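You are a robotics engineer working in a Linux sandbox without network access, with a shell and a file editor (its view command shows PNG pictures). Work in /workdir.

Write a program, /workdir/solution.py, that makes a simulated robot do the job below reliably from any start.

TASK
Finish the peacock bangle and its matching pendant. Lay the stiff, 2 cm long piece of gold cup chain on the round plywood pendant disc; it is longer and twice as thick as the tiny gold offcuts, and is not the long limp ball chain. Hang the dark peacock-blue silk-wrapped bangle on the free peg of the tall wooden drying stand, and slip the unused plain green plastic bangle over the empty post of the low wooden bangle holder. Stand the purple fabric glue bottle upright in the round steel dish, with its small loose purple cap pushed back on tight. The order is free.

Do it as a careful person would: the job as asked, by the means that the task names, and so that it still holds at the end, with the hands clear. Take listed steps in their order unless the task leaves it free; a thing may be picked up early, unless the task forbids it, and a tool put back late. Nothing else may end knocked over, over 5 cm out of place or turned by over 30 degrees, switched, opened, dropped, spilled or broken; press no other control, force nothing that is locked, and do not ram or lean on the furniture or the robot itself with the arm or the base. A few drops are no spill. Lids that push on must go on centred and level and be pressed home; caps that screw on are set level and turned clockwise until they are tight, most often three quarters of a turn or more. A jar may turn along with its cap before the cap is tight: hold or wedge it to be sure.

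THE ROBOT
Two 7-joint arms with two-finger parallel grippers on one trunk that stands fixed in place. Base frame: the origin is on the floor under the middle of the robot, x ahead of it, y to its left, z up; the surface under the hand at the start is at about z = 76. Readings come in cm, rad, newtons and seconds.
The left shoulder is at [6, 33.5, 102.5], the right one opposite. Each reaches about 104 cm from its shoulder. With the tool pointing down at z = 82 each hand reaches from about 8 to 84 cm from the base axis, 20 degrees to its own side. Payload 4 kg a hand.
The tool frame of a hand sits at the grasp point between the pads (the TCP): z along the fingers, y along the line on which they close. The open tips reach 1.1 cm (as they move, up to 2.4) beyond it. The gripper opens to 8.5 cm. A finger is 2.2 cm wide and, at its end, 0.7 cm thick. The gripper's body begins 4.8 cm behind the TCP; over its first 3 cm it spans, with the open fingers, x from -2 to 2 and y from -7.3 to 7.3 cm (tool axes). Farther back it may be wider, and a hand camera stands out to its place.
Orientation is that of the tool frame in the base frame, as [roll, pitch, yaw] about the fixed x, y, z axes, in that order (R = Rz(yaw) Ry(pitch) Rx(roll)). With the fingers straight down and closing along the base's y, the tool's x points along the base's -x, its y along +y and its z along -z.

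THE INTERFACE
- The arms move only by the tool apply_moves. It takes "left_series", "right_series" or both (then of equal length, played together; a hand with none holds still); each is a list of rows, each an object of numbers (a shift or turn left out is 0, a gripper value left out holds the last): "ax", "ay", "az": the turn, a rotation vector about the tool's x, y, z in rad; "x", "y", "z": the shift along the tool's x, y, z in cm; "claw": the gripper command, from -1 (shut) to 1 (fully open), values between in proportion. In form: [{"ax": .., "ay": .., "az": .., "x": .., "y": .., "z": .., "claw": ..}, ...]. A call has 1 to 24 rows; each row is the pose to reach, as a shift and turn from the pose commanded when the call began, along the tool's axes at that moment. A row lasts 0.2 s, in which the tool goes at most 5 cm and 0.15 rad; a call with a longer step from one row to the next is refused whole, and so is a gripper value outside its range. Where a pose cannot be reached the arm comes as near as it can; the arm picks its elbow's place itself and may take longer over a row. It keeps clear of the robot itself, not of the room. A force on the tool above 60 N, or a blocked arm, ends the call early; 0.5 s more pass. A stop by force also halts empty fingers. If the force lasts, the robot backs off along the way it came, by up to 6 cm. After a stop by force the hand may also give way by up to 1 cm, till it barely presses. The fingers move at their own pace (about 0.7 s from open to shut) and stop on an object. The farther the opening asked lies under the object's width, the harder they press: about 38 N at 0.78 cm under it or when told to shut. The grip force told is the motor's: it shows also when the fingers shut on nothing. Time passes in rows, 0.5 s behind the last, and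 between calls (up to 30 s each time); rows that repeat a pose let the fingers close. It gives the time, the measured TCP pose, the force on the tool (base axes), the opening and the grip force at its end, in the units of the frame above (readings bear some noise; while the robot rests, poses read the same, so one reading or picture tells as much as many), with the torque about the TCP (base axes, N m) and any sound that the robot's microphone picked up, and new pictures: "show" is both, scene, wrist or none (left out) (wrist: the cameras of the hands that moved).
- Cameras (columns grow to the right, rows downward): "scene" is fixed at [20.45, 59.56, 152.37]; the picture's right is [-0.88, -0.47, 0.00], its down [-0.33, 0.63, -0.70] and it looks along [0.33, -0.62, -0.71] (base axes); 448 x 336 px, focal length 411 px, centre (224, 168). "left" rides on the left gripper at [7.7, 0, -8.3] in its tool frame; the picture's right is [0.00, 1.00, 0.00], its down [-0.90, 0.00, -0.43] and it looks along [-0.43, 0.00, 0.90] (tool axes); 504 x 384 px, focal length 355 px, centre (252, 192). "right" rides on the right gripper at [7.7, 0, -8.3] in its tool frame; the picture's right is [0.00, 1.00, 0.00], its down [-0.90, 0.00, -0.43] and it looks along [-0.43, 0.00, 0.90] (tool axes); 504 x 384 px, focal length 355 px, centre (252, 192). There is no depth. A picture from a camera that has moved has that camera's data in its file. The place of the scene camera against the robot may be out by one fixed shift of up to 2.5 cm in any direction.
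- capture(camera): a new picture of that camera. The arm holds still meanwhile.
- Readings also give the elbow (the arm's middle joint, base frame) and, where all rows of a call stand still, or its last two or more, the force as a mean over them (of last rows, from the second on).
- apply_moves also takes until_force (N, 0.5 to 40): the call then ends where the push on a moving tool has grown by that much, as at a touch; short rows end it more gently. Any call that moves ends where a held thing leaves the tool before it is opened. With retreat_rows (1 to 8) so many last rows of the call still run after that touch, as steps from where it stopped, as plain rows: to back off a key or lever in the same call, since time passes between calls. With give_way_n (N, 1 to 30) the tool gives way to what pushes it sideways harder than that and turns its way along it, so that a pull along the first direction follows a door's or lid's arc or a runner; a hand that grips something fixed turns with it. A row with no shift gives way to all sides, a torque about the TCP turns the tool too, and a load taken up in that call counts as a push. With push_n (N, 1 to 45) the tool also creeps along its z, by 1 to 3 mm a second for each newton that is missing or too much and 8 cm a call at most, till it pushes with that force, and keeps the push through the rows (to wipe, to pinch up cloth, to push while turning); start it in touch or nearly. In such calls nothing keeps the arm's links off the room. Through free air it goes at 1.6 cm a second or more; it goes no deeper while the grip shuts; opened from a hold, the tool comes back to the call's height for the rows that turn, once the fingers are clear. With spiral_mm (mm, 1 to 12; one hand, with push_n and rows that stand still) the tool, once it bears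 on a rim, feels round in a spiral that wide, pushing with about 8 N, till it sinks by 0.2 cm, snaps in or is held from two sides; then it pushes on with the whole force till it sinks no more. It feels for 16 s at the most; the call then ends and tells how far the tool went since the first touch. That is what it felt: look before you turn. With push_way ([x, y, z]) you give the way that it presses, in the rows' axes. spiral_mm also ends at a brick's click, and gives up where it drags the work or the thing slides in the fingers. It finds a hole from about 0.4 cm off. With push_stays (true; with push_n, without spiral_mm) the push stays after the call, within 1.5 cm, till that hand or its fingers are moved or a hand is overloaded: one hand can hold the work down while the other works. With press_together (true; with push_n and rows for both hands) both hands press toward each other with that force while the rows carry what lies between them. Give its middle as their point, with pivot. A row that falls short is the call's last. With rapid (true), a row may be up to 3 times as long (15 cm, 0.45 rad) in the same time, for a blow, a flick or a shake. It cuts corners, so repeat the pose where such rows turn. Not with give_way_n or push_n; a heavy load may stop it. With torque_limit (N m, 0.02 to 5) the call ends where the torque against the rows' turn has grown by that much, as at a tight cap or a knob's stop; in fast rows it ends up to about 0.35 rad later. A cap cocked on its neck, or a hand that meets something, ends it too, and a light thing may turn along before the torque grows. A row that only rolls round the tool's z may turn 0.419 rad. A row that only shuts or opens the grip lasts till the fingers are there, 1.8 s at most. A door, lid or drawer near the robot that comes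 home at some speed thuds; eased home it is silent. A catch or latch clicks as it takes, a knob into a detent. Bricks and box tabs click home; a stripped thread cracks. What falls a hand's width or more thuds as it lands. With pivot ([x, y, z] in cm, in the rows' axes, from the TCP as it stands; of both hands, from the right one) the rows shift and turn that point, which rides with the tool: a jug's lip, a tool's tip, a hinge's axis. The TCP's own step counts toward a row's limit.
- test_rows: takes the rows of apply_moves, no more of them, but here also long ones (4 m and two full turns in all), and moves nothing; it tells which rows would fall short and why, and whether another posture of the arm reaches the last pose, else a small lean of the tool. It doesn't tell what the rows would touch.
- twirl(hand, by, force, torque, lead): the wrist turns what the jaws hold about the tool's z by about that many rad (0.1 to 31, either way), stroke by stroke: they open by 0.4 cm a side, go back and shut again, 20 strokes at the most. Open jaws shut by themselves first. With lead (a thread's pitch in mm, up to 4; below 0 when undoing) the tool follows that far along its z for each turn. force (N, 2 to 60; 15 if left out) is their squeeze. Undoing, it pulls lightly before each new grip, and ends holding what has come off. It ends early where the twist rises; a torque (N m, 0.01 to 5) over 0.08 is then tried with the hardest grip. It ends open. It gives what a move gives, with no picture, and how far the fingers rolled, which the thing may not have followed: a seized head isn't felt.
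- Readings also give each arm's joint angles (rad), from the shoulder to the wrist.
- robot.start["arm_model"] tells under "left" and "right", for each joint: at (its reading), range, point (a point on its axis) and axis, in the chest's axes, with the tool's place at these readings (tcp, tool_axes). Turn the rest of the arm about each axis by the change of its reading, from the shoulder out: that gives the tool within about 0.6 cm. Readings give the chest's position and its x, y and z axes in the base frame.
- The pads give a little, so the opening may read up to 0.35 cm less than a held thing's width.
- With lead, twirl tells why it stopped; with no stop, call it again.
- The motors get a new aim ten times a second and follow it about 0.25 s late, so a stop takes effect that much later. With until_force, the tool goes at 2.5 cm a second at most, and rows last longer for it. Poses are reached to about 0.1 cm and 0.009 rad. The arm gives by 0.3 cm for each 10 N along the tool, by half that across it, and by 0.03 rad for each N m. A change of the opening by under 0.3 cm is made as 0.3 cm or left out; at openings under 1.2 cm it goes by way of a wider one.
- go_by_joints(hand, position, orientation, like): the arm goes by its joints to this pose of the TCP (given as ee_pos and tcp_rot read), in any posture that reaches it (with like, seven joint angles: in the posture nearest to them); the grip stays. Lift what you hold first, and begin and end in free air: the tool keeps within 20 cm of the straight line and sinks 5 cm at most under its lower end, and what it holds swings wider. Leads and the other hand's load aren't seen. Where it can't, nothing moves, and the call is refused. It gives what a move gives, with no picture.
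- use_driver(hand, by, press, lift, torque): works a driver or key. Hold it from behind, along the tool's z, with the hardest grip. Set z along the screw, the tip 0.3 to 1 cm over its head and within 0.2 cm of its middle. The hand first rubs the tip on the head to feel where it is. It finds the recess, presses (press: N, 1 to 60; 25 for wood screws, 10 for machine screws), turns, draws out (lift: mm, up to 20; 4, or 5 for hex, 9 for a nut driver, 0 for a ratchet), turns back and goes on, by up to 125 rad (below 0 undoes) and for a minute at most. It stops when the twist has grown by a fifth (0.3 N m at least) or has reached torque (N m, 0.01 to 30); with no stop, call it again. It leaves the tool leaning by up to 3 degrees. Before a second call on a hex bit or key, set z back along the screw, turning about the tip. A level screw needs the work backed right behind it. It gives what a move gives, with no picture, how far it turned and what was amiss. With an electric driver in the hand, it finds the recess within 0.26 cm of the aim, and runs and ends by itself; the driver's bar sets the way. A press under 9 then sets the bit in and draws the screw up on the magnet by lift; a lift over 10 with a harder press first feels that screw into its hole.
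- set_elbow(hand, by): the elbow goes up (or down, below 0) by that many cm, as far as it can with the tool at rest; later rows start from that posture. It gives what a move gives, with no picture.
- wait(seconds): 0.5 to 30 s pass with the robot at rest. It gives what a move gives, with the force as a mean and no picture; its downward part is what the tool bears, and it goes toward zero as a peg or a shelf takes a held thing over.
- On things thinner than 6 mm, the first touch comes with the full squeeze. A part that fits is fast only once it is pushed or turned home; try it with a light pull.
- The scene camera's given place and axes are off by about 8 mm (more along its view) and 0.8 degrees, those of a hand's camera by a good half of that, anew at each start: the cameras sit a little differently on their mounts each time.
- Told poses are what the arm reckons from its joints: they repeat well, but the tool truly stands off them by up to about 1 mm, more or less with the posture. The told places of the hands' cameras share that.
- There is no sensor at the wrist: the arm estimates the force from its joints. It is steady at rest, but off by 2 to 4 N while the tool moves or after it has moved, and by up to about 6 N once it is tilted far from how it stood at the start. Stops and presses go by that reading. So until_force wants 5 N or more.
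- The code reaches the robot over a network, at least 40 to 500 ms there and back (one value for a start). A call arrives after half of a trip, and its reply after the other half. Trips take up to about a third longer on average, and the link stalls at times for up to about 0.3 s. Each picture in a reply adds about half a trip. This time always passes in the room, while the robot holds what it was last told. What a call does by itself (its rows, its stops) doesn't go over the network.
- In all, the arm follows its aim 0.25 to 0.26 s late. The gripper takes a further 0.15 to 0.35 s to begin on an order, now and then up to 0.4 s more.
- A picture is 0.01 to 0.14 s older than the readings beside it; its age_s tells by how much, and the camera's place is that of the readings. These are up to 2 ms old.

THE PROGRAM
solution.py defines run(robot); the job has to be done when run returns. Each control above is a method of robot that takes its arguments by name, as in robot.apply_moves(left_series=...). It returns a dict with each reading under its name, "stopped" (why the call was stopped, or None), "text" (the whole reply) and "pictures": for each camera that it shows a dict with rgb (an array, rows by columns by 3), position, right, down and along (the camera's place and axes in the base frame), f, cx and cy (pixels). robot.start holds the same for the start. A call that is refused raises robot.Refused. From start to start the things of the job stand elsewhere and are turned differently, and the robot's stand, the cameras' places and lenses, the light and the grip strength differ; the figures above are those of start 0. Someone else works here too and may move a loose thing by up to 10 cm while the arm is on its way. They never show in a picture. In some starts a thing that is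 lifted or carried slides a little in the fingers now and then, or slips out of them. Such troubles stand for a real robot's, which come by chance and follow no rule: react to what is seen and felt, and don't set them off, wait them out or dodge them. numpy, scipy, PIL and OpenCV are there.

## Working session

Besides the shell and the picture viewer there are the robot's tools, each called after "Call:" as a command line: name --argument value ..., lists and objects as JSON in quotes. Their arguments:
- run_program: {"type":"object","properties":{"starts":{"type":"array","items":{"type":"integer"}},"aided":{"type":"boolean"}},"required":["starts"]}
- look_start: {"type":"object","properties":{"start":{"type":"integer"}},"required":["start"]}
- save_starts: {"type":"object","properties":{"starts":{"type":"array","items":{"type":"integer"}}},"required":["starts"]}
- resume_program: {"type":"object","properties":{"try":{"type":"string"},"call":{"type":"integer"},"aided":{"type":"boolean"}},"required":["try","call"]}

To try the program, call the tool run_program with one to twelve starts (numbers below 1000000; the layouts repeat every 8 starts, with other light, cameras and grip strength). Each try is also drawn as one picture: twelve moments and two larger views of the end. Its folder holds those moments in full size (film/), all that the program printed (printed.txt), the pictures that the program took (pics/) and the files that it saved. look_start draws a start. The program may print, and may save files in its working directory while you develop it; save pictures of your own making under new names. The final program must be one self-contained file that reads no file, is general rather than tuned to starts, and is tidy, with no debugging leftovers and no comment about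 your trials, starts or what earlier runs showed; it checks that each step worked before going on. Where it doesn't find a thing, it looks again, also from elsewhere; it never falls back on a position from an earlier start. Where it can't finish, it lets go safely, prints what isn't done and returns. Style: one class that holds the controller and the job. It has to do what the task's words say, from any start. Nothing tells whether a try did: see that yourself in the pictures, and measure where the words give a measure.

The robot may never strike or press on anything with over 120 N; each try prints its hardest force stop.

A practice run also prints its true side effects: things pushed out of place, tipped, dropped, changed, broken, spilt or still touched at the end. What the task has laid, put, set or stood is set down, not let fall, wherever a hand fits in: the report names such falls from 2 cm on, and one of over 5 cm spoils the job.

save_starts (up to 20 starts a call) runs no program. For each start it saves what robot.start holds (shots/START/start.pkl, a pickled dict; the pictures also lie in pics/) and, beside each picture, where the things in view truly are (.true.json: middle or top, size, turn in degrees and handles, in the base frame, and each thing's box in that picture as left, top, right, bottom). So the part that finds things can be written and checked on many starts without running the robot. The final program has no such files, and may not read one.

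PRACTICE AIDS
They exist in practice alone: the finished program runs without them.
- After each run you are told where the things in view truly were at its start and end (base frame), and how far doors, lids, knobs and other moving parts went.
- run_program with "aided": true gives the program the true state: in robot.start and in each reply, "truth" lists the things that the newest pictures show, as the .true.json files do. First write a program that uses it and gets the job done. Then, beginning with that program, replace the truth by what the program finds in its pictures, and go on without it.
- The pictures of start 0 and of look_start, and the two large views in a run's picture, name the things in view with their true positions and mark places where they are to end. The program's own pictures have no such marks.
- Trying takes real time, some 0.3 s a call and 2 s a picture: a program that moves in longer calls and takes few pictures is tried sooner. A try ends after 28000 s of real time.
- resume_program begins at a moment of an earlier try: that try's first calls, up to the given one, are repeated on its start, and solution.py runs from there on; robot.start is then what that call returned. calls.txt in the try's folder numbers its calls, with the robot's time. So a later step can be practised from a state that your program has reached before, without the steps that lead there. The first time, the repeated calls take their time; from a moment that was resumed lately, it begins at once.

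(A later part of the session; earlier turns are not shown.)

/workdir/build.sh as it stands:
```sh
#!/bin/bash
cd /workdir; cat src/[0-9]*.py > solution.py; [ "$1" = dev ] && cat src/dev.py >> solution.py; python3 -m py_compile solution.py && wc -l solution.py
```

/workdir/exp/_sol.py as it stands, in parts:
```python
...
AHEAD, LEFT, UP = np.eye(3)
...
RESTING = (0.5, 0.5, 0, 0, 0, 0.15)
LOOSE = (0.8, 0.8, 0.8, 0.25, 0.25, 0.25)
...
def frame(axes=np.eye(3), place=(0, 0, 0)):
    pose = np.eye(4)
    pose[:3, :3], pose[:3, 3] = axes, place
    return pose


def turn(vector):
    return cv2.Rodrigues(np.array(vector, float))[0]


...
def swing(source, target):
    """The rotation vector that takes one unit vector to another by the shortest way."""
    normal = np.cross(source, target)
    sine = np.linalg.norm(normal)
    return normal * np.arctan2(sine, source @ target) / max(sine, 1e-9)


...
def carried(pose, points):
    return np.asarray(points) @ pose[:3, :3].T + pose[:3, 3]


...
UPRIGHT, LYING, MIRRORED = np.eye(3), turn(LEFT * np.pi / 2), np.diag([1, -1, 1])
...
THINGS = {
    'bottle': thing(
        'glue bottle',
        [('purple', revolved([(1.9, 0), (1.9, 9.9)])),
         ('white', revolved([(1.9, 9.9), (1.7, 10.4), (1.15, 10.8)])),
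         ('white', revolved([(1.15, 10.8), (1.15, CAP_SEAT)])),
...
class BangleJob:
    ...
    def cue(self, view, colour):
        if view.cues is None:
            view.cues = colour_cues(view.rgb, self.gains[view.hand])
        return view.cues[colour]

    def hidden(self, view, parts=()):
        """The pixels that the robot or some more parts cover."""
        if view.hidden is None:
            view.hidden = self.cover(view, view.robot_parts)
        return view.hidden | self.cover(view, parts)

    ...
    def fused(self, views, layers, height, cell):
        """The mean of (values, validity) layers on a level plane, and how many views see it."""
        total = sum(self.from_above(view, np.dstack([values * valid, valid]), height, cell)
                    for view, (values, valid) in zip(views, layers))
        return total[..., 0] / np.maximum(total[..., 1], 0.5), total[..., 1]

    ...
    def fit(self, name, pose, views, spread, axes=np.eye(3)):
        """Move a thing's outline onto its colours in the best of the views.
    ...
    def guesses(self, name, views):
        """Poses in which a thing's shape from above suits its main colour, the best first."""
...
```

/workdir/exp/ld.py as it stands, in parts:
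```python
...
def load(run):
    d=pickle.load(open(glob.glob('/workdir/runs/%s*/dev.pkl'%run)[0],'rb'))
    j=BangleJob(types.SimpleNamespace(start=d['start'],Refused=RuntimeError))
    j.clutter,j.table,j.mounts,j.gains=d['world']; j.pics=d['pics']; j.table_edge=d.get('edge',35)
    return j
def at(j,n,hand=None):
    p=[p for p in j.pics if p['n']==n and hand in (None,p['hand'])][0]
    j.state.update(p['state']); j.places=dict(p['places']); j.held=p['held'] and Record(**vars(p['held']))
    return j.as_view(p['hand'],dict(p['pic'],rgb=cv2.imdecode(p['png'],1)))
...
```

```bash
cd /workdir; cat tools/lg.sh; cat src/dev.py; cat tools/ed.py; W=150 tools/lg.sh 060_start77 | head -150
```

```text
#!/bin/bash
# lg.sh RUN [from [to]] : condensed log ; V=1 shows moves too
f=$(ls -d /workdir/runs/$1*/ | head -1)log.txt
awk -v a=${2:-0} -v b=${3:-99999} -v V=${V:-0} '$1>=a && $1<=b && (V==1 || $3!="." || /STOP|heard|short/)' $f | sed 's/np.float64//; s/<run_path>.//; s/stopped in row \([0-9]*\) ([a-z]* hand): the force on the tool changed by as much as was asked.*/r\1 touch/; s/  */ /g; s/\[ /[/g; s/ \]/]/g' | cut -c1-${W:-170}


# ------------------------------------------------------------------ development wrapper (not shipped)
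import pickle, time, traceback, os


class Dev(BangleJob):
    def __init__(self, robot):
        self.out = open('log.txt', 'w', buffering=1); self.n = 0; self.nfit = 0; self.depth = 0; self.quiet = 0; self.pics = []
        os.makedirs('fits', exist_ok=True)
        super().__init__(robot)

    def note(self, *a):
        print('%3d %5.0f' % (self.n, self.state.get('time_s', 0)), *a, file=self.out)

    def call(self, control, **kw):
        self.n += 1
        try:
            r = super().call(control, **kw)
        except self.robot.Refused as e:
            self.note('REFUSED', control, e); raise
        h = 'left' if 'left_series' in kw else 'right' if 'right_series' in kw else kw.get('hand')
        txt = [l for l in r['text'].split('\n') if any(k in l for k in ('heard', 'reach', 'short', 'stop', 'block', 'left the', 'slip'))]
        if control == 'test_rows':
            if 'fall short' in r['text']: self.note('TEST', h, r['text'][:330].replace('\n', ' '))
        elif h:
            T = self.tool(h); z = T[:3, 2]; rows = kw.get(h + '_series', [])
            opts = {k: v for k, v in kw.items() if k in ('until_force', 'push_n')}
            self.note('  .' if control == 'apply_moves' else control, h[0], len(rows), opts or '', T[:3, 3].round(2), 'hd%.0f t%.0f%s' % (np.degrees(np.arctan2(z[1], z[0])), np.degrees(np.arccos(-z[2])), 'f' * int(T[2, 0] < -0.02)),
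                      'w%.2f g%.1f' % (self.state[h + '_opening'], self.state[h + '_grasp_force']), 'F', np.round(self.state[h + '_ft_force']).astype(int), 'q', np.round(self.state[h + '_joint angles'], 1), 'e%.0f' % self.state[h + '_elbow'][2], 'STOP ' + str(r['stopped']) if r['stopped'] else '', ' | '.join(t for t in txt if 'stop' not in t)[:200])
        elif txt: self.note(control, txt)
        return r

    def as_view(self, hand, picture):
        v = super().as_view(hand, picture); v.n = self.n
        self.pics.append(dict(n=self.n, hand=hand, pic={k: a for k, a in picture.items() if k != 'rgb'}, png=cv2.imencode('.png', picture['rgb'])[1],
                              state={k: a for k, a in self.state.items() if k not in ('pictures', 'text', 'arm_model', 'truth')}, places=dict(self.places), held=self.held and Record(**vars(self.held))))
        return v

    def search(self, name, views):
        self.quiet += 1; ok = super().search(name, views); self.quiet -= 1
        if ok:
            f = self.fit(name, self.places[name], views, (0,) * 6)
        else: self.note('SEARCH', name, 'not found')
        return ok

    def fit(self, name, pose, views, spread, axes=np.eye(3)):
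        f = super().fit(name, pose, views, spread, axes)
        if not self.quiet:
            m = THINGS[name].middle; d = (carried(f.pose, m) - carried(pose, m)) @ axes
            ang = np.degrees(np.arccos(np.clip(f.pose[:3, 2] @ pose[:3, 2] / np.linalg.norm(pose[:3, 2]) / np.linalg.norm(f.pose[:3, 2]), -1, 1)))
            self.note('FIT', name, 'slid' if spread is SLID else 'turned' if spread is SLID_AND_TURNED else '', carried(f.pose, m).round(2), 'ax', f.pose[:3, 2 if THINGS[name].round_when_upright else 0].round(2), 'd', d.round(2), '%.0fdeg m%.2f v%.2f c%.2f' % (ang, f.match, f.visible, f.cluttered))
            if len(views) <= 3:
                for v in views:
                    im = v.rgb[..., ::-1].copy()
                    for P, col in ((pose, (0, 0, 255)), (f.pose, (0, 255, 255))):
                        c = self.cover(v, [carried(P, p) for _, p in THINGS[name].parts]).astype(np.uint8)
                        cv2.drawContours(im, cv2.findContours(c, cv2.RETR_LIST, cv2.CHAIN_APPROX_NONE)[0], -1, col, 1)
                    cv2.imwrite('fits/%03d_%s_%s.jpg' % (v.n, name, v.hand[0]), im)
        return f

    def calibrate(self, views):
        super().calibrate(views); self.note('CAL table %.2f' % self.table)

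    def plan(self, name, goal):
        p = super().plan(name, goal); self.note('PLAN', name, p and (p.hand, round(p.cost, 1))); return p

    def attempt(self, title, step, *a):
        if step == self.recover: return super().attempt(title, step, *a)
        def logged(*b):
            try: step(*b)
            except Exception as e:
                self.note('SETBACK', title, e); raise
        return super().attempt(title, logged, *a)


for _m in ('pick', 'lift', 'put', 'release', 'set_aside', 'survey', 'look_round', 'bring_in', 'inspect', 'shed_threads', 'press_cap'):
    def _wrap(self, *a, _m=_m, **k):
        self.note('==', _m, a[0] if a and isinstance(a[0], str) else ''); return getattr(BangleJob, _m)(self, *a, **k)
    if hasattr(BangleJob, _m): setattr(Dev, _m, _wrap)


def run(robot):
    np.set_printoptions(precision=2, suppress=True, linewidth=200)
    job = Dev(robot)
    try:
        job.work()
    finally:
        job.note('END cpu %.0f' % time.process_time())
        pickle.dump(dict(pics=job.pics, start=robot.start, world=(job.clutter, job.table, job.mounts, job.gains), edge=job.table_edge), open('dev.pkl', 'wb'))
import glob
def rep(old,new,count=1):
    hits=[f for f in sorted(glob.glob('/workdir/src/*.py')) if old in open(f).read()]
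    assert len(hits)==1,(hits,old[:60])
    s=open(hits[0]).read(); assert s.count(old)==count,(s.count(old),old[:60])
    open(hits[0],'w').write(s.replace(old,new))
def method(name,new):
    """replace a whole method of the class"""
    import re
    for f in sorted(glob.glob('/workdir/src/[0-9]*.py')):
        s=open(f).read(); m=re.search(r'^    def %s\(.*?(?=^    def |^    @|^    # ---|^def |\Z)'%name,s,re.S|re.M)
        if m:
            tail=m.group(0)[len(m.group(0).rstrip('\n')):]
            open(f,'w').write(s[:m.start()]+(new.strip('\n')+tail if new.strip() else '')+s[m.end():]); return
    raise KeyError(name)
 0 0 == survey 
 68 108 CAL table 76.00
 68 108 FIT bottle [73.23 5.13 77.9] ax [-1. -0.07 0.] d [0. 0. 0.] 0deg m0.95 v0.81 c0.05
 68 108 FIT cap [57.08 5.83 77.5] ax [0. 0. 1.] d [0. 0. 0.] 0deg m0.84 v1.00 c0.00
 68 108 FIT green [78.55 -0.54 76.6] ax [0. 0. 1.] d [0. 0. 0.] 0deg m0.93 v1.00 c0.02
 68 108 FIT peacock [80.12 19.04 76.6] ax [0. 0. 1.] d [0. 0. 0.] 0deg m0.77 v0.98 c0.06
 68 108 FIT stand [55.91 -20.14 84.75] ax [1. -0. 0.] d [0. 0. 0.] 0deg m0.89 v0.95 c0.08
 68 108 FIT holder [57.07 35.65 80.55] ax [1. 0. 0.] d [0. 0. 0.] 0deg m0.95 v0.90 c0.03
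 68 108 FIT dish [93.11 -8.74 78.05] ax [0. 0. 1.] d [0. 0. 0.] 0deg m0.95 v0.93 c0.03
 68 108 FIT disc [50.17 21.96 76.15] ax [0. 0. 1.] d [0. 0. 0.] 0deg m0.98 v1.00 c0.00
 68 108 FIT chain [76.38 29.48 76.17] ax [0.99 0.14 0.] d [0. 0. 0.] 0deg m0.70 v1.00 c0.00
 68 108 PLAN bottle ('right', (1.0))
 68 108 == pick bottle
 74 134 FIT bottle [73.22 5.17 77.9] ax [-1. -0.06 0.] d [-0.01 0.04 0.] 0deg m0.95 v0.96 c0.01
 77 139 FIT bottle [73.09 5.17 77.9] ax [-1. -0.07 0.] d [-0.13 0.01 0.] 1deg m0.95 v0.78 c0.01
 79 143 == lift 
 80 145 == set_aside 
 82 145 FIT bottle [73.06 5.22 80.89] ax [-1. -0.08 -0.] d [0. 0. 0.] 0deg m0.90 v0.78 c0.05
 84 153 FIT bottle [72.32 5.22 80.89] ax [-0.97 -0.22 -0.02] d [0. 0. 0.] 0deg m0.94 v0.78 c0.03
 85 156 . r 5 [70.69 5.23 82.34] hd-1 t36 w2.75 g0.0 F [1 1 -3] q [1. 1. 0.5 1.2 -0.1 0.5 -0.2] e124 STOP stopped in row 5 (right hand): the held thin
 85 156 SETBACK glue cap it slipped out of the fingers
 86 158 == look_round 
 98 185 set_elbow l 0 [59.33 3.74 104.39] hd6 t35 w8.51 g0.1 F [0 0 -2] q [1.1 0.5 0.6 1.5 0.2 0.8 -0.8] e140 
103 192 FIT cap [57.06 5.84 77.5] ax [0. 0. 1.] d [-0.02 0.01 0.] 0deg m0.85 v1.00 c0.00
103 192 FIT green [79.54 -3.61 76.6] ax [0. 0. 1.] d [0.99 -3.07 0.] 0deg m0.97 v1.00 c0.01
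103 192 FIT peacock [80.18 19.08 76.6] ax [0. 0. 1.] d [0.06 0.04 0.] 0deg m0.78 v0.86 c0.05
103 192 FIT stand [55.97 -20.25 84.75] ax [1. 0. 0.] d [0.06 -0.11 0.] 0deg m0.98 v0.24 c0.00
103 192 FIT holder [56.85 35.78 80.55] ax [1. -0. 0.] d [-0.22 0.14 0.] 0deg m0.79 v0.09 c0.04
103 192 FIT dish [93.13 -8.66 78.05] ax [0. 0. 1.] d [0.01 0.08 0.] 0deg m0.90 v0.91 c0.06
103 192 FIT disc [50.09 22.02 76.15] ax [0. 0. 1.] d [-0.08 0.05 0.] 0deg m0.98 v0.45 c0.00
103 192 FIT chain [76.41 29.52 76.17] ax [0.99 0.14 0.] d [0.03 0.04 0.] 0deg m0.65 v1.00 c0.00
103 192 FIT bottle [71.74 1.79 77.9] ax [-0.96 -0.29 0.] d [0. 0. 0.] 0deg m0.97 v0.96 c0.02
103 192 PLAN bottle ('left', (0.8))
103 192 == pick bottle
109 207 FIT bottle [71.85 1.84 77.9] ax [-0.96 -0.3 0.] d [0.11 0.05 0.] 0deg m0.97 v0.98 c0.20
112 212 FIT bottle [71.94 1.91 77.9] ax [-0.95 -0.3 0.] d [0.09 0.06 0.] 0deg m0.91 v0.96 c0.30
114 216 == lift 
115 218 == set_aside 
117 218 FIT bottle [71.91 1.87 80.8] ax [-0.95 -0.3 0.] d [0. 0. 0.] 0deg m0.87 v0.87 c0.22
119 227 FIT bottle [71.49 2.01 81.14] ax [-0.91 -0.42 0.01] d [0. 0. 0.] 0deg m0.85 v0.89 c0.23
121 230 FIT bottle [70.62 2.3 81.61] ax [-0.81 -0.58 0.07] d [0. 0. 0.] 0deg m0.85 v0.89 c0.18
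123 232 FIT bottle [69.99 2.3 82.42] ax [-0.7 -0.69 0.18] d [0. 0. 0.] 0deg m0.82 v0.88 c0.06
125 234 FIT bottle [69.26 2.4 83.56] ax [-0.57 -0.75 0.33] d [0. 0. 0.] 0deg m0.81 v0.89 c0.05
127 236 FIT bottle [68.66 2.24 84.6] ax [-0.45 -0.74 0.5] d [0. 0. 0.] 0deg m0.82 v0.89 c0.04
129 239 FIT bottle [67.93 1.81 85.66] ax [-0.32 -0.66 0.68] d [0. 0. 0.] 0deg m0.82 v0.88 c0.02
131 241 FIT bottle [67.38 1.44 86.17] ax [-0.21 -0.52 0.83] d [0. 0. 0.] 0deg m0.84 v0.88 c0.02
133 243 FIT bottle [66.8 0.86 86.53] ax [-0.11 -0.32 0.94] d [0. 0. 0.] 0deg m0.81 v0.88 c0.02
135 246 FIT bottle [66.22 0.17 86.56] ax [-0.03 -0.08 1.] d [0. 0. 0.] 0deg m0.86 v0.87 c0.02
137 247 FIT bottle [66.03 0.05 86.47] ax [0. 0. 1.] d [0. 0. 0.] 0deg m0.85 v0.88 c0.02
138 252 . l 15 {'until_force': 5} [64.92 0.65 83.32] hd-30 t57 w3.85 g28.1 F [-1 1 2] q [0.4 0.9 -0.1 2. -0. -0.7 0.1] e130 STOP r14 touch
138 252 == release 
140 255 == look_round 
144 265 set_elbow l 0 [62.54 13.11 104.38] hd-75 t40 w8.51 g0.1 F [-2 2 -1] q [-0.2 0.6 -0.4 1.4 -0.5 1. 1.4] e138 
152 278 FIT cap [57.06 5.82 77.5] ax [0. 0. 1.] d [-0. -0.02 0.] 0deg m0.79 v1.00 c0.00
152 278 FIT green [79.53 -3.74 76.6] ax [0. 0. 1.] d [-0. -0.13 0.] 0deg m0.97 v1.00 c0.01
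152 278 FIT peacock [80.13 19.08 76.6] ax [0. 0. 1.] d [-0.05 -0. 0.] 0deg m0.77 v0.75 c0.04
152 278 FIT stand [55.99 -20.27 84.75] ax [1. -0. 0.] d [0.08 -0.13 0.] 0deg m0.96 v0.50 c0.02
152 278 FIT holder [57.02 35.93 80.55] ax [1. -0.04 0.] d [-0.06 0.28 0.] 0deg m0.78 v0.11 c0.01
152 278 FIT dish [93.14 -8.73 78.05] ax [0. 0. 1.] d [0.02 -0.07 0.] 0deg m0.86 v0.62 c0.09
152 278 FIT disc [50.1 22.06 76.15] ax [0. 0. 1.] d [-0.07 0.09 0.] 0deg m0.96 v0.99 c0.00
152 278 FIT chain [76.48 29.42 76.17] ax [0.99 0.16 0.] d [0.08 -0.1 0.] 0deg m0.61 v0.72 c0.00
152 278 FIT bottle [91.99 -8.58 81.66] ax [-0.54 0.46 0.7] d [0. 0. 0.] 0deg m0.94 v0.97 c0.03
152 278 PLAN bottle None
152 278 PLAN bottle None
152 278 PLAN bottle None
152 278 PLAN bottle None
152 278 SETBACK glue cap no hand can get at the glue bottle
153 282 == look_round 
167 307 FIT cap [57.06 5.82 77.5] ax [0. 0. 1.] d [0. 0. 0.] 0deg m0.00 v0.00 c0.00
167 307 FIT green [79.43 -3.57 76.6] ax [0. 0. 1.] d [-0.1 0.18 0.] 0deg m0.89 v1.00 c0.00
167 307 FIT peacock [80.08 19.29 76.6] ax [0. 0. 1.] d [-0.04 0.21 0.] 0deg m0.64 v0.49 c0.01
167 307 FIT stand [55.91 -20.14 84.75] ax [1. -0. 0.] d [0. 0. 0.] 0deg m0.00 v0.00 c0.00
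167 307 FIT holder [57.07 35.65 80.55] ax [1. 0. 0.] d [0. 0. 0.] 0deg m0.00 v0.00 c0.00
167 307 FIT dish [93.1 -8.75 78.05] ax [0. 0. 1.] d [-0.04 -0.02 0.] 0deg m0.97 v1.00 c0.01
167 307 FIT disc [50.1 22.06 76.15] ax [0. 0. 1.] d [0. 0. 0.] 0deg m0.00 v0.00 c0.00
167 307 FIT chain [76.48 29.42 76.17] ax [0.99 0.16 0.] d [0. 0. 0.] 0deg m0.00 v0.00 c0.00
167 307 FIT bottle [91.59 -9.44 84.] ax [0. 0. 1.] d [0. 0. 0.] 0deg m0.98 v0.58 c0.02
167 307 PLAN cap ('right', (0.1))
167 307 PLAN cap ('right', (0.1))
167 307 == pick cap
172 320 FIT cap [56.96 5.83 77.5] ax [0. 0. 1.] d [-0.09 0. 0.] 0deg m0.84 v1.00 c0.00
175 325 FIT cap [57. 5.84 77.5] ax [0. 0. 1.] d [0.04 0.01 0.] 0deg m0.85 v0.97 c0.01
177 328 == lift 
178 330 == put cap
179 334 set_elbow r 0 [56.03 4.9 82.2] hd45 t55 w1.17 g29.4 F [-2 0 -4] q [0.4 0.9 -0.2 2.1 0.2 -0.7 0.2] e130 
192 367 FIT cap slid [91.68 -9.43 94.48] ax [0. -0. 1.] d [0.18 0.02 0.02] 0deg m0.84 v0.37 c0.29
192 367 FIT cap turned [91.61 -9.44 94.53] ax [-0.07 -0.02 1.] d [0.19 0.01 -0.06] 4deg m0.89 v0.34 c0.29
192 367 FIT bottle [91.91 -9.29 84.] ax [0. 0. 1.] d [0.32 0.16 0.] 0deg m0.56 v0.47 c0.18
195 370 FIT cap slid [91.95 -9.32 94.39] ax [0. -0. 1.] d [0.01 0.01 0.02] 0deg m0.82 v0.31 c0.28
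195 370 FIT cap turned [91.88 -9.34 94.4] ax [-0.06 -0.02 1.] d [-0.02 0.02 -0.05] 4deg m0.88 v0.29 c0.28
195 370 FIT bottle [91.98 -9.12 84.] ax [0. 0. 1.] d [0.07 0.16 0.] 0deg m0.56 v0.47 c0.17
198 372 FIT cap slid [92.02 -9.15 94.38] ax [0. -0. 1.] d [0.02 0.01 0.01] 0deg m0.83 v0.31 c0.28
198 372 FIT cap turned [91.96 -9.16 94.37] ax [-0.08 -0.02 1.] d [-0.02 0.01 -0.03] 5deg m0.89 v0.29 c0.27
198 372 FIT bottle [91.96 -9.05 84.] ax [0. 0. 1.] d [-0.02 0.07 0.] 0deg m0.57 v0.47 c0.17
199 374 == bring_in cap
203 380 FIT bottle [93.21 -8.28 84.] ax [0. 0. 1.] d [1.25 0.77 0.] 0deg m0.51 v0.35 c0.12
203 380 SETBACK glue cap it is not over its place
205 385 == put cap
219 415 FIT cap slid [93.27 -8.28 94.2] ax [-0. -0. 1.] d [-0.06 0.02 0.16] 0deg m0.85 v0.37 c0.13
219 415 FIT cap turned [93.21 -8.3 94.22] ax [-0.11 -0.03 0.99] d [-0.08 0.02 0.1] 6deg m0.93 v0.34 c0.12
219 415 FIT bottle [91.73 -9.22 84.] ax [0. 0. 1.] d [-1.48 -0.94 0.] 0deg m0.64 v0.46 c0.13
222 418 FIT cap slid [91.77 -9.24 94.44] ax [0. 0.01 1.] d [0.03 0.01 -0.05] 0deg m0.85 v0.30 c0.21
222 418 FIT cap turned [91.71 -9.26 94.46] ax [-0.1 -0.02 0.99] d [0.01 0.01 -0.1] 6deg m0.94 v0.28 c0.21
222 418 FIT bottle [91.65 -9.31 84.] ax [0. 0. 1.] d [-0.08 -0.08 0.] 0deg m0.61 v0.44 c0.12
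223 420 == bring_in cap
227 426 FIT bottle [91.97 -9.49 84.] ax [0. 0. 1.] d [0.31 -0.18 0.] 0deg m0.37 v0.32 c0.07
227 426 SETBACK glue cap the glue bottle has gone
229 431 == put cap
229 431 == look_round 
233 445 set_elbow l 0 [67.42 -2.75 92.56] hd-15 t75 w8.51 g0.0 F [-2 0 -2] q [0.6 0.9 -0.2 1.9 -0.5 -1.1 0.3] e129 
241 452 FIT green [80.23 -4.09 76.6] ax [0. 0. 1.] d [0.8 -0.52 0.] 0deg m0.00 v1.00 c0.01
241 452 FIT peacock [80.13 19.08 76.6] ax [0. 0. 1.] d [0. 0. 0.] 0deg m0.00 v0.00 c0.00
241 452 FIT stand [55.91 -20.14 84.75] ax [1. -0. 0.] d [0. 0. 0.] 0deg m0.00 v0.00 c0.00
241 452 FIT holder [57.07 35.65 80.55] ax [1. 0. 0.] d [0. 0. 0.] 0deg m0.00 v0.00 c0.00
241 452 FIT dish [93.18 -8.69 78.05] ax [0. 0. 1.] d [0.08 0.06 0.] 0deg m0.83 v1.00 c0.14
241 452 FIT disc [50.1 22.06 76.15] ax [0. 0. 1.] d [0. 0. 0.] 0deg m0.00 v0.00 c0.00
241 452 FIT chain [76.48 29.42 76.17] ax [0.99 0.16 0.] d [0. 0. 0.] 0deg m0.00 v0.00 c0.00
241 452 FIT bottle [89.16 -6.91 82.25] ax [-0.78 -0.01 0.62] d [0. 0. 0.] 0deg m0.96 v0.79 c0.10
241 452 FIT green [85.48 -11.47 78.] ax [0. 0. 1.] d [0. 0. 0.] 0deg m0.89 v1.00 c0.09
241 452 == set_aside 
246 468 set_elbow l 0 [49.99 59.94 111.98] hd30 t20 w8.51 g0.0 F [-1 -1 -2] q [-0.9 0.3 -0.5 1.4 -3. -1.2 3.] e143 
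247 481 go_by_joints l 0 [50. 59.98 111.99] hd30 t20 w8.51 g0.0 F [-2 -1 -2] q [-0.5 0.2 0. 1.4 -0. 1.2 0.1] e143 
251 516 . r 14 {'until_force': 5} [56.2 -0.18 78.61] hd-0 t39f w1.08 g28.7 F [0 2 -2] q [1.2 0.9 0.7 1.9 1.1 0. 1.1] e128 STOP r10 touch
251 516 == release 
253 519 SETBACK glue cap it cannot be put in its place like this
254 521 == look_round 
266 546 FIT bottle [89.16 -6.91 82.25] ax [-0.78 -0.01 0.62] d [0. 0. 0.] 0deg m0.00 v0.00 c0.00
266 546 FIT green [85.61 -11.76 78.] ax [0. 0. 1.] d [0.13 -0.29 0.] 0deg m0.95 v0.20 c0.00
266 546 FIT peacock [80.13 19.21 76.6] ax [0. 0. 1.] d [0. 0.13 0.] 0deg m0.84 v0.58 c0.05
266 546 FIT stand [55.91 -20.12 84.75] ax [1. -0.01 0.] d [0. 0.02 0.] 0deg m0.94 v0.59 c0.04
266 546 FIT holder [57.07 35.65 80.55] ax [1. 0. 0.] d [0. 0. 0.] 0deg m0.00 v0.00 c0.00
266 546 FIT dish [93.18 -8.69 78.05] ax [0. 0. 1.] d [0. 0. 0.] 0deg m0.00 v0.00 c0.00
266 546 FIT disc [50.08 22.1 76.15] ax [0. 0. 1.] d [-0.02 0.04 0.] 0deg m0.91 v0.70 c0.00
266 546 FIT chain [76.48 29.42 76.17] ax [0.99 0.16 0.] d [0. 0. 0.] 0deg m0.00 v0.00 c0.00
266 546 FIT cap [58.36 -0.21 76.56] ax [-1. -0.04 -0.09] d [0. 0. 0.] 0deg m0.87 v1.00 c0.00
266 546 PLAN bottle None
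266 546 PLAN bottle None
266 546 PLAN bottle None
266 546 PLAN bottle None
266 546 SETBACK glue cap no hand can get at the glue bottle
267 549 == look_round 
278 561 FIT cap [58.18 -0.21 76.56] ax [-0.99 -0.09 -0.09] d [-0.18 0. 0.] 2deg m0.95 v0.49 c0.01
278 561 FIT green [86.35 -12.24 78.] ax [0. 0. 1.] d [0.88 -0.77 0.] 0deg m0.80 v0.96 c0.05
278 561 FIT peacock [80.09 19.24 76.6] ax [0. 0. 1.] d [-0.04 0.16 0.] 0deg m0.60 v0.88 c0.01
278 561 FIT stand [55.91 -20.14 84.75] ax [1. -0. 0.] d [0. 0. 0.] 0deg m0.00 v0.00 c0.00
278 561 FIT holder [57.07 35.65 80.55] ax [1. 0. 0.] d [0. 0. 0.] 0deg m0.00 v0.00 c0.00
278 561 FIT dish [93.14 -8.71 78.05] ax [0. 0. 1.] d [-0.04 -0.02 0.] 0deg m0.94 v0.99 c0.04
278 561 FIT disc [50.08 22.1 76.15] ax [0. 0. 1.] d [0. 0. 0.] 0deg m0.00 v0.00 c0.00
278 561 FIT chain [76.48 29.42 76.17] ax [0.99 0.16 0.] d [0. 0. 0.] 0deg m0.00 v0.00 c0.00
278 561 FIT bottle [91.3 -9.6 84.] ax [0. 0. 1.] d [0. 0. 0.] 0deg m0.99 v0.56 c0.05
```

```bash
cd /workdir; V=1 W=190 tools/lg.sh 060_start77 136 168; ls runs/060_start77 runs/060_start77/film; ls runs/060_start77/pics | sed -n 1,200p | tr '\n' ' '
```

```text
136 247 . l 3 [64.94 0.69 86.83] hd-30 t57 w3.85 g27.9 F [0 2 -2] q [0.4 0.8 -0.1 2. -0. -0.6 0.1] e133 
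137 247 FIT bottle [66.03 0.05 86.47] ax [0. 0. 1.] d [0. 0. 0.] 0deg m0.85 v0.88 c0.02
138 252 . l 15 {'until_force': 5} [64.92 0.65 83.32] hd-30 t57 w3.85 g28.1 F [-1 1 2] q [0.4 0.9 -0.1 2. -0. -0.7 0.1] e130 STOP r14 touch
138 252 == release 
139 253 . l 1 [64.92 0.65 83.31] hd-30 t57 w5.96 g0.0 F [-1 1 1] q [0.4 0.9 -0.1 2. -0. -0.7 0.1] e130 
140 255 . l 7 [58.39 4.44 88.19] hd-30 t57 w5.96 g0.0 F [-1 0 -3] q [0.4 0.7 -0.1 2.2 -0. -0.7 0.1] e135 
140 255 == look_round 
141 257 . l 1 [58.39 4.44 88.21] hd-30 t57 w8.51 g0.1 F [-1 0 -3] q [0.4 0.7 -0.1 2.2 -0. -0.7 0.1] e135 
143 262 . l 20 [62.5 13.11 104.42] hd-75 t40 w8.51 g0.0 F [0 2 -2] q [-0.6 0.9 -1.3 1.3 0.4 1. 0.8] e129 
144 265 set_elbow l 0 [62.54 13.11 104.38] hd-75 t40 w8.51 g0.1 F [-2 2 -1] q [-0.2 0.6 -0.4 1.4 -0.5 1. 1.4] e138 
147 271 . l 21 [54.14 -1.41 104.57] hd6 t35 w8.51 g0.1 F [-1 1 -1] q [1.1 0.4 0.4 1.5 0.4 0.9 -1.1] e140 
148 273 . l 5 [52.9 -3.42 104.37] hd15 t40 w8.51 g0.1 F [0 0 -1] q [1.3 0.5 0.6 1.4 0.4 0.9 -1.3] e138 
151 278 . l 15 [62.21 2.21 107.52] hd-30 t20 w8.51 g0.1 F [0 0 0] q [0.5 0.6 0.1 1.1 -0.1 1.2 0.1] e138 
152 278 FIT cap [57.06 5.82 77.5] ax [0. 0. 1.] d [-0. -0.02 0.] 0deg m0.79 v1.00 c0.00
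152 278 FIT green [79.53 -3.74 76.6] ax [0. 0. 1.] d [-0. -0.13 0.] 0deg m0.97 v1.00 c0.01
152 278 FIT peacock [80.13 19.08 76.6] ax [0. 0. 1.] d [-0.05 -0. 0.] 0deg m0.77 v0.75 c0.04
152 278 FIT stand [55.99 -20.27 84.75] ax [1. -0. 0.] d [0.08 -0.13 0.] 0deg m0.96 v0.50 c0.02
152 278 FIT holder [57.02 35.93 80.55] ax [1. -0.04 0.] d [-0.06 0.28 0.] 0deg m0.78 v0.11 c0.01
152 278 FIT dish [93.14 -8.73 78.05] ax [0. 0. 1.] d [0.02 -0.07 0.] 0deg m0.86 v0.62 c0.09
152 278 FIT disc [50.1 22.06 76.15] ax [0. 0. 1.] d [-0.07 0.09 0.] 0deg m0.96 v0.99 c0.00
152 278 FIT chain [76.48 29.42 76.17] ax [0.99 0.16 0.] d [0.08 -0.1 0.] 0deg m0.61 v0.72 c0.00
152 278 FIT bottle [91.99 -8.58 81.66] ax [-0.54 0.46 0.7] d [0. 0. 0.] 0deg m0.94 v0.97 c0.03
152 278 PLAN bottle None
152 278 PLAN bottle None
152 278 PLAN bottle None
152 278 PLAN bottle None
152 278 SETBACK glue cap no hand can get at the glue bottle
153 282 == look_round 
155 288 . l 21 [50.67 57.13 112.11] hd28 t19 w8.51 g0.1 F [0 0 -1] q [-0.1 0.2 0.5 1.4 -0.2 1.2 0.2] e143 
156 289 . l 3 [50.01 60.03 112.09] hd30 t20 w8.51 g0.0 F [1 -3 0] q [-0.2 0.2 0.5 1.4 -0.2 1.2 0.2] e143 
157 291 . r 1 [50.03 -59.96 111.99] hd-30 t20 w8.51 g0.0 F [0 2 -1] q [0.1 0.3 0.9 1.4 -0.3 1.2 0.3] e143 
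159 297 . r 22 [78.85 -12.05 112.07] hd15 t40 w8.51 g0.0 F [0 0 -2] q [0.5 0.6 0.5 1. -0.5 0.9 0.2] e136 
160 299 . r 5 [78.87 -12.09 104.36] hd15 t40 w8.51 g0.0 F [0 1 -3] q [0.5 0.7 0.5 1.2 -0.5 0.7 0.3] e135 
163 303 . r 11 [82.41 -18.27 104.3] hd45 t40 w8.51 g0.1 F [0 1 -4] q [0.1 0.8 0.1 0.8 -0.7 1. 1.] e131 
166 307 . r 11 [78.86 -12.02 104.5] hd15 t40 w8.51 g0.0 F [0 0 -2] q [0.5 0.7 0.5 1.2 -0.5 0.7 0.3] e135 
167 307 FIT cap [57.06 5.82 77.5] ax [0. 0. 1.] d [0. 0. 0.] 0deg m0.00 v0.00 c0.00
167 307 FIT green [79.43 -3.57 76.6] ax [0. 0. 1.] d [-0.1 0.18 0.] 0deg m0.89 v1.00 c0.00
167 307 FIT peacock [80.08 19.29 76.6] ax [0. 0. 1.] d [-0.04 0.21 0.] 0deg m0.64 v0.49 c0.01
167 307 FIT stand [55.91 -20.14 84.75] ax [1. -0. 0.] d [0. 0. 0.] 0deg m0.00 v0.00 c0.00
167 307 FIT holder [57.07 35.65 80.55] ax [1. 0. 0.] d [0. 0. 0.] 0deg m0.00 v0.00 c0.00
167 307 FIT dish [93.1 -8.75 78.05] ax [0. 0. 1.] d [-0.04 -0.02 0.] 0deg m0.97 v1.00 c0.01
167 307 FIT disc [50.1 22.06 76.15] ax [0. 0. 1.] d [0. 0. 0.] 0deg m0.00 v0.00 c0.00
167 307 FIT chain [76.48 29.42 76.17] ax [0.99 0.16 0.] d [0. 0. 0.] 0deg m0.00 v0.00 c0.00
167 307 FIT bottle [91.59 -9.44 84.] ax [0. 0. 1.] d [0. 0. 0.] 0deg m0.98 v0.58 c0.02
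167 307 PLAN cap ('right', (0.1))
167 307 PLAN cap ('right', (0.1))
167 307 == pick cap
168 313 . r 1 [78.86 -12.01 104.45] hd15 t40 w2.55 g0.2 F [0 0 -2] q [0.5 0.7 0.5 1.2 -0.5 0.7 0.3] e135 
runs/060_start77:
calls.txt
dev.pkl
film
film.png
fits
log.txt
pics
printed.txt
solution.py

runs/060_start77/film:
00_0s.png
01_35s.png
02_86s.png
03_139s.png
04_209s.png
05_343s.png
06_481s.png
07_755s.png
08_888s.png
09_1038s.png
10_1309s.png
11_1514s.png
000_left.json 000_left.png 000_right.json 000_right.png 000_scene.json 000_scene.png 014_left.json 014_left.png 019_left.json 019_left.png 024_left.json 024_left.png 029_left.json 029_left.png 033_left.json 033_left.png 036_left.json 036_left.png 041_left.json 041_left.png 045_left.json 045_left.png 052_right.json 052_right.png 057_right.json 057_right.png 062_right.json 062_right.png 066_right.json 066_right.png 070_right.json 070_right.png 074_right.json 074_right.png 078_right.json 078_right.png 082_right.json 082_right.png 093_right.json 093_right.png 097_right.json 097_right.png 103_right.json 103_right.png 105_right.json 105_right.png 118_left.json 118_left.png 124_left.json 124_left.png 127_left.json 127_left.png 134_left.json 134_left.png 138_left.json 138_left.png 144_left.json 144_left.png 146_left.json 146_left.png 148_left.json 148_left.png 150_left.json 150_left.png 152_left.json 152_left.png 154_left.json 154_left.png 157_left.json 157_left.png 159_left.json 159_left.png 161_left.json 161_left.png 163_left.json 163_left.png 165_left.json 165_left.png 175_left.json 175_left.png 179_left.json 179_left.png 182_left.json 182_left.png 193_right.json 193_right.png 196_right.json 196_right.png 199_right.json 199_right.png 205_right.json 205_right.png 208_right.json 208_right.png 218_right.json 218_right.png 226_left.json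 226_left.png 227_right.json 227_right.png 229_left.json 229_left.png 230_right.json 230_right.png 232_left.json 232_left.png 233_right.json 233_right.png 237_left.json 237_left.png 239_right.json 239_right.png 248_right.json 248_right.png 255_left.json 255_left.png 256_right.json 256_right.png 258_left.json 258_left.png 259_right.json 259_right.png 264_left.json 264_left.png 265_right.json 265_right.png 274_left.json 274_left.png 277_left.json 277_left.png 280_left.json 280_left.png 300_right.json 300_right.png 305_right.json 305_right.png 308_right.json 308_right.png 314_right.json 314_right.png 317_right.json 317_right.png 320_right.json 320_right.png 329_left.json 329_left.png 332_left.json 332_left.png 340_left.json 340_left.png 347_left.json 347_left.png 348_right.json 348_right.png 350_left.json 350_left.png 351_right.json 351_right.png 355_right.json 355_right.png 359_right.json 359_right.png 362_right.json 362_right.png 380_left.json 380_left.png 385_left.json 385_left.png 388_left.json 388_left.png 397_right.json 397_right.png 404_right.json 404_right.png 409_right.json 409_right.png 418_left.json 418_left.png 423_left.json 423_left.png 427_left.json 427_left.png 431_left.json 431_left.png 434_left.json 434_left.png 437_left.json 437_left.png 441_left.json 441_left.png 444_left.json 444_left.png 452_right.json 452_right.png 456_right.json 456_right.png 460_right.json 460_right.png 464_right.json 464_right.png 
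```

```bash
cd /workdir; cat tools/sheet.py; P=runs/060_start77; python3 tools/sheet.py view/a.png 3 $P/pics/165_left.png $P/pics/175_left.png $P/pics/179_left.png $P/pics/182_left.png $P/pics/193_right.png $P/film/05_343s.png
```

```text
import sys, cv2, numpy as np
def sheet(ims,out,cols=3,size=(504,384),labels=None):
    ims=[cv2.resize(i,size,interpolation=cv2.INTER_AREA if i.shape[1]>size[0] else cv2.INTER_CUBIC) for i in ims]
    if labels:
        for i,l in zip(ims,labels): cv2.putText(i,str(l),(4,14),0,0.5,(0,255,255),1,cv2.LINE_AA)
    while len(ims)%cols: ims.append(np.zeros_like(ims[0]))
    cv2.imwrite(out,np.vstack([np.hstack(ims[k:k+cols]) for k in range(0,len(ims),cols)]))
if __name__=='__main__':
    fs=sys.argv[3:]
    sheet([cv2.imread(f) for f in fs],sys.argv[1],int(sys.argv[2]),labels=[f.split('/')[-1] for f in fs])
```

View /workdir/view/a.png

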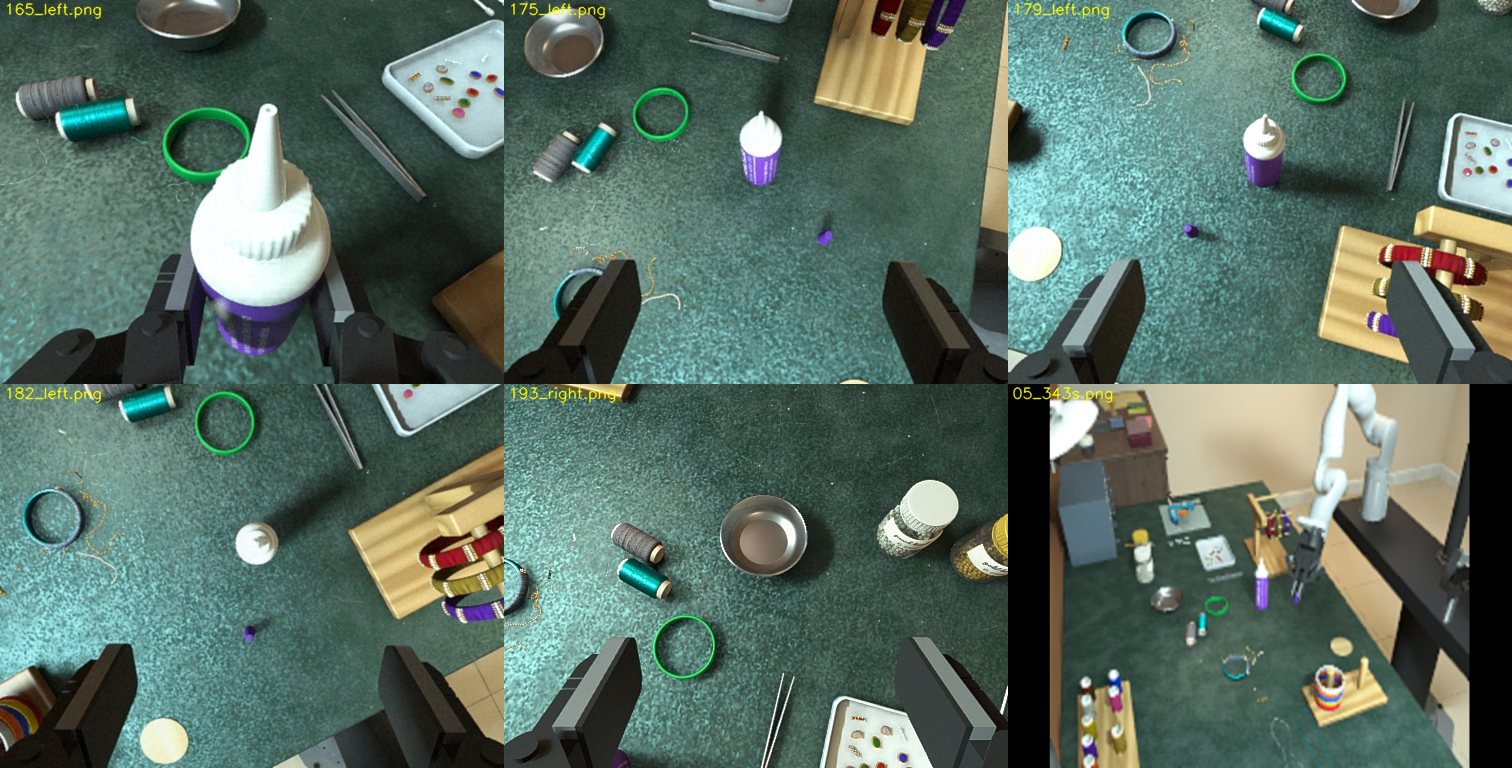

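```bash
cd /workdir; cp -r src /tmp/src_ctx11; ./build.sh dev; cat exp/ld.py; cat > exp/p1.py <<'E'
from ld import *
np.set_printoptions(precision=2,suppress=True)
j=load('060_start77')
ns=[p['n'] for p in j.pics if 140<p['n']<=152]; print(ns)
views=[at(j,n,'left') for n in ns]
print(j.places.keys())
name='bottle'
j.last_seen[name]=np.array([66,0,83.])
for pose in j.guesses(name,views):
    f=j.fit(name,pose,views,RESTING)
    print(carried(pose,THINGS[name].middle),pose[:3,2],'->',carried(f.pose,THINGS[name].middle),'m%.2f v%.2f c%.2f'%(f.match,f.visible,f.cluttered))
f=j.fit(name,frame(UPRIGHT,[66.03,0.05,76]),views,RESTING); print('true',carried(f.pose,THINGS[name].middle),f.match,f.visible,f.cluttered)
for v in views:
    f=j.fit(name,frame(UPRIGHT,[66.03,0.05,76]),[v],RESTING); print(' true1',f.match,f.visible,f.cluttered)
goal=j.goal(name); pose=frame(turn(swing(UP, goal.axis)), goal.place)
for s in (RESTING,LOOSE):
    f=j.fit(name,pose,views,s); print('goal',carried(f.pose,THINGS[name].middle),f.pose[:3,2],f.match,f.visible,f.cluttered)
E
cd exp; python3 p1.py
```

```text
1777 solution.py
from off import *
def load(run):
    d=pickle.load(open(glob.glob('/workdir/runs/%s*/dev.pkl'%run)[0],'rb'))
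    j=BangleJob(types.SimpleNamespace(start=d['start'],Refused=RuntimeError))
    j.clutter,j.table,j.mounts,j.gains=d['world']; j.pics=d['pics']; j.table_edge=d.get('edge',35)
    return j
def at(j,n,hand=None):
    p=[p for p in j.pics if p['n']==n and hand in (None,p['hand'])][0]
    j.state.update(p['state']); j.places=dict(p['places']); j.held=p['held'] and Record(**vars(p['held']))
    return j.as_view(p['hand'],dict(p['pic'],rgb=cv2.imdecode(p['png'],1)))
def crop(j,v,pt,half,size=500):
    s=carried(j.projector(v),np.array([pt]))[0]; c=s[:2]/s[2]; k=size/2/(half*v.lens[0,0]/s[2])
    return cv2.warpAffine(v.rgb[...,::-1],np.array([[k,0,size/2-k*c[0]],[0,k,size/2-k*c[1]]]),(size,size),flags=cv2.INTER_CUBIC)
[145, 149, 152]
dict_keys(['cap', 'green', 'peacock', 'stand', 'holder', 'dish', 'disc', 'chain'])
[ 49.6 -23.2  83.3] [0. 0. 1.] -> [ 49.6 -23.2  83.3] m0.00 v0.00 c0.00
[ 49.6 -23.2  77.9] [-0.26 -0.97  0.  ] -> [ 50.31 -23.44  77.9 ] m0.00 v0.00 c0.00
[ 49.6 -23.2  77.9] [0.26 0.97 0.  ] -> [ 49.6 -23.2  77.9] m0.00 v0.00 c0.00
[ 49.2  -18.    81.48] [-0.   -0.91  0.42] -> [ 51.37 -18.8   81.48] m0.00 v0.01 c0.01
[ 49.2  -18.    81.48] [0.   0.91 0.42] -> [ 50.84 -20.15  81.48] m0.04 v0.01 c0.01
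true [66.06 -0.16 83.3 ] 0.9687436700134178 0.970509313013914 0.0025160402870323
 true1 0.966204405408707 0.9748426718336858 0.0024268051106770905
 true1 0.957371015034356 0.9755242694700348 0.00047357325528566975
 true1 0.9949894895151684 0.9999999123396217 0.001056363218748522
goal [ 92.34 -10.54  84.  ] [0. 0. 1.] 0.0 0.10010802557957528 0.03787645369088011
goal [90.06 -7.02 83.68] [-0.5   0.45  0.74] 0.9252214146770565 0.9056603207808117 0.03308661283846877
```

```bash
cd /workdir/exp; cat > p2.py <<'E'
from ld import *
np.set_printoptions(precision=2,suppress=True)
j=load('060_start77')
views=[at(j,n,'left') for n in (145,149,152)]
name='bottle'; shape=THINGS[name]; cell=0.4
layers=[(j.cue(v,'purple'),~j.hidden(v,[])) for v in views]
ims=[]
for rest,lift in shape.rests:
    h=j.table+lift+shape.level*rest[2,2]
    c,n=j.fused(views,layers,h,cell)
    ims.append(cv2.resize((np.dstack([c,c,n/3])*255).astype(np.uint8),None,fx=2,fy=2))
cv2.imwrite('../view/a.png',np.hstack(ims))
E
python3 p2.py
```

```text
(no output)
```

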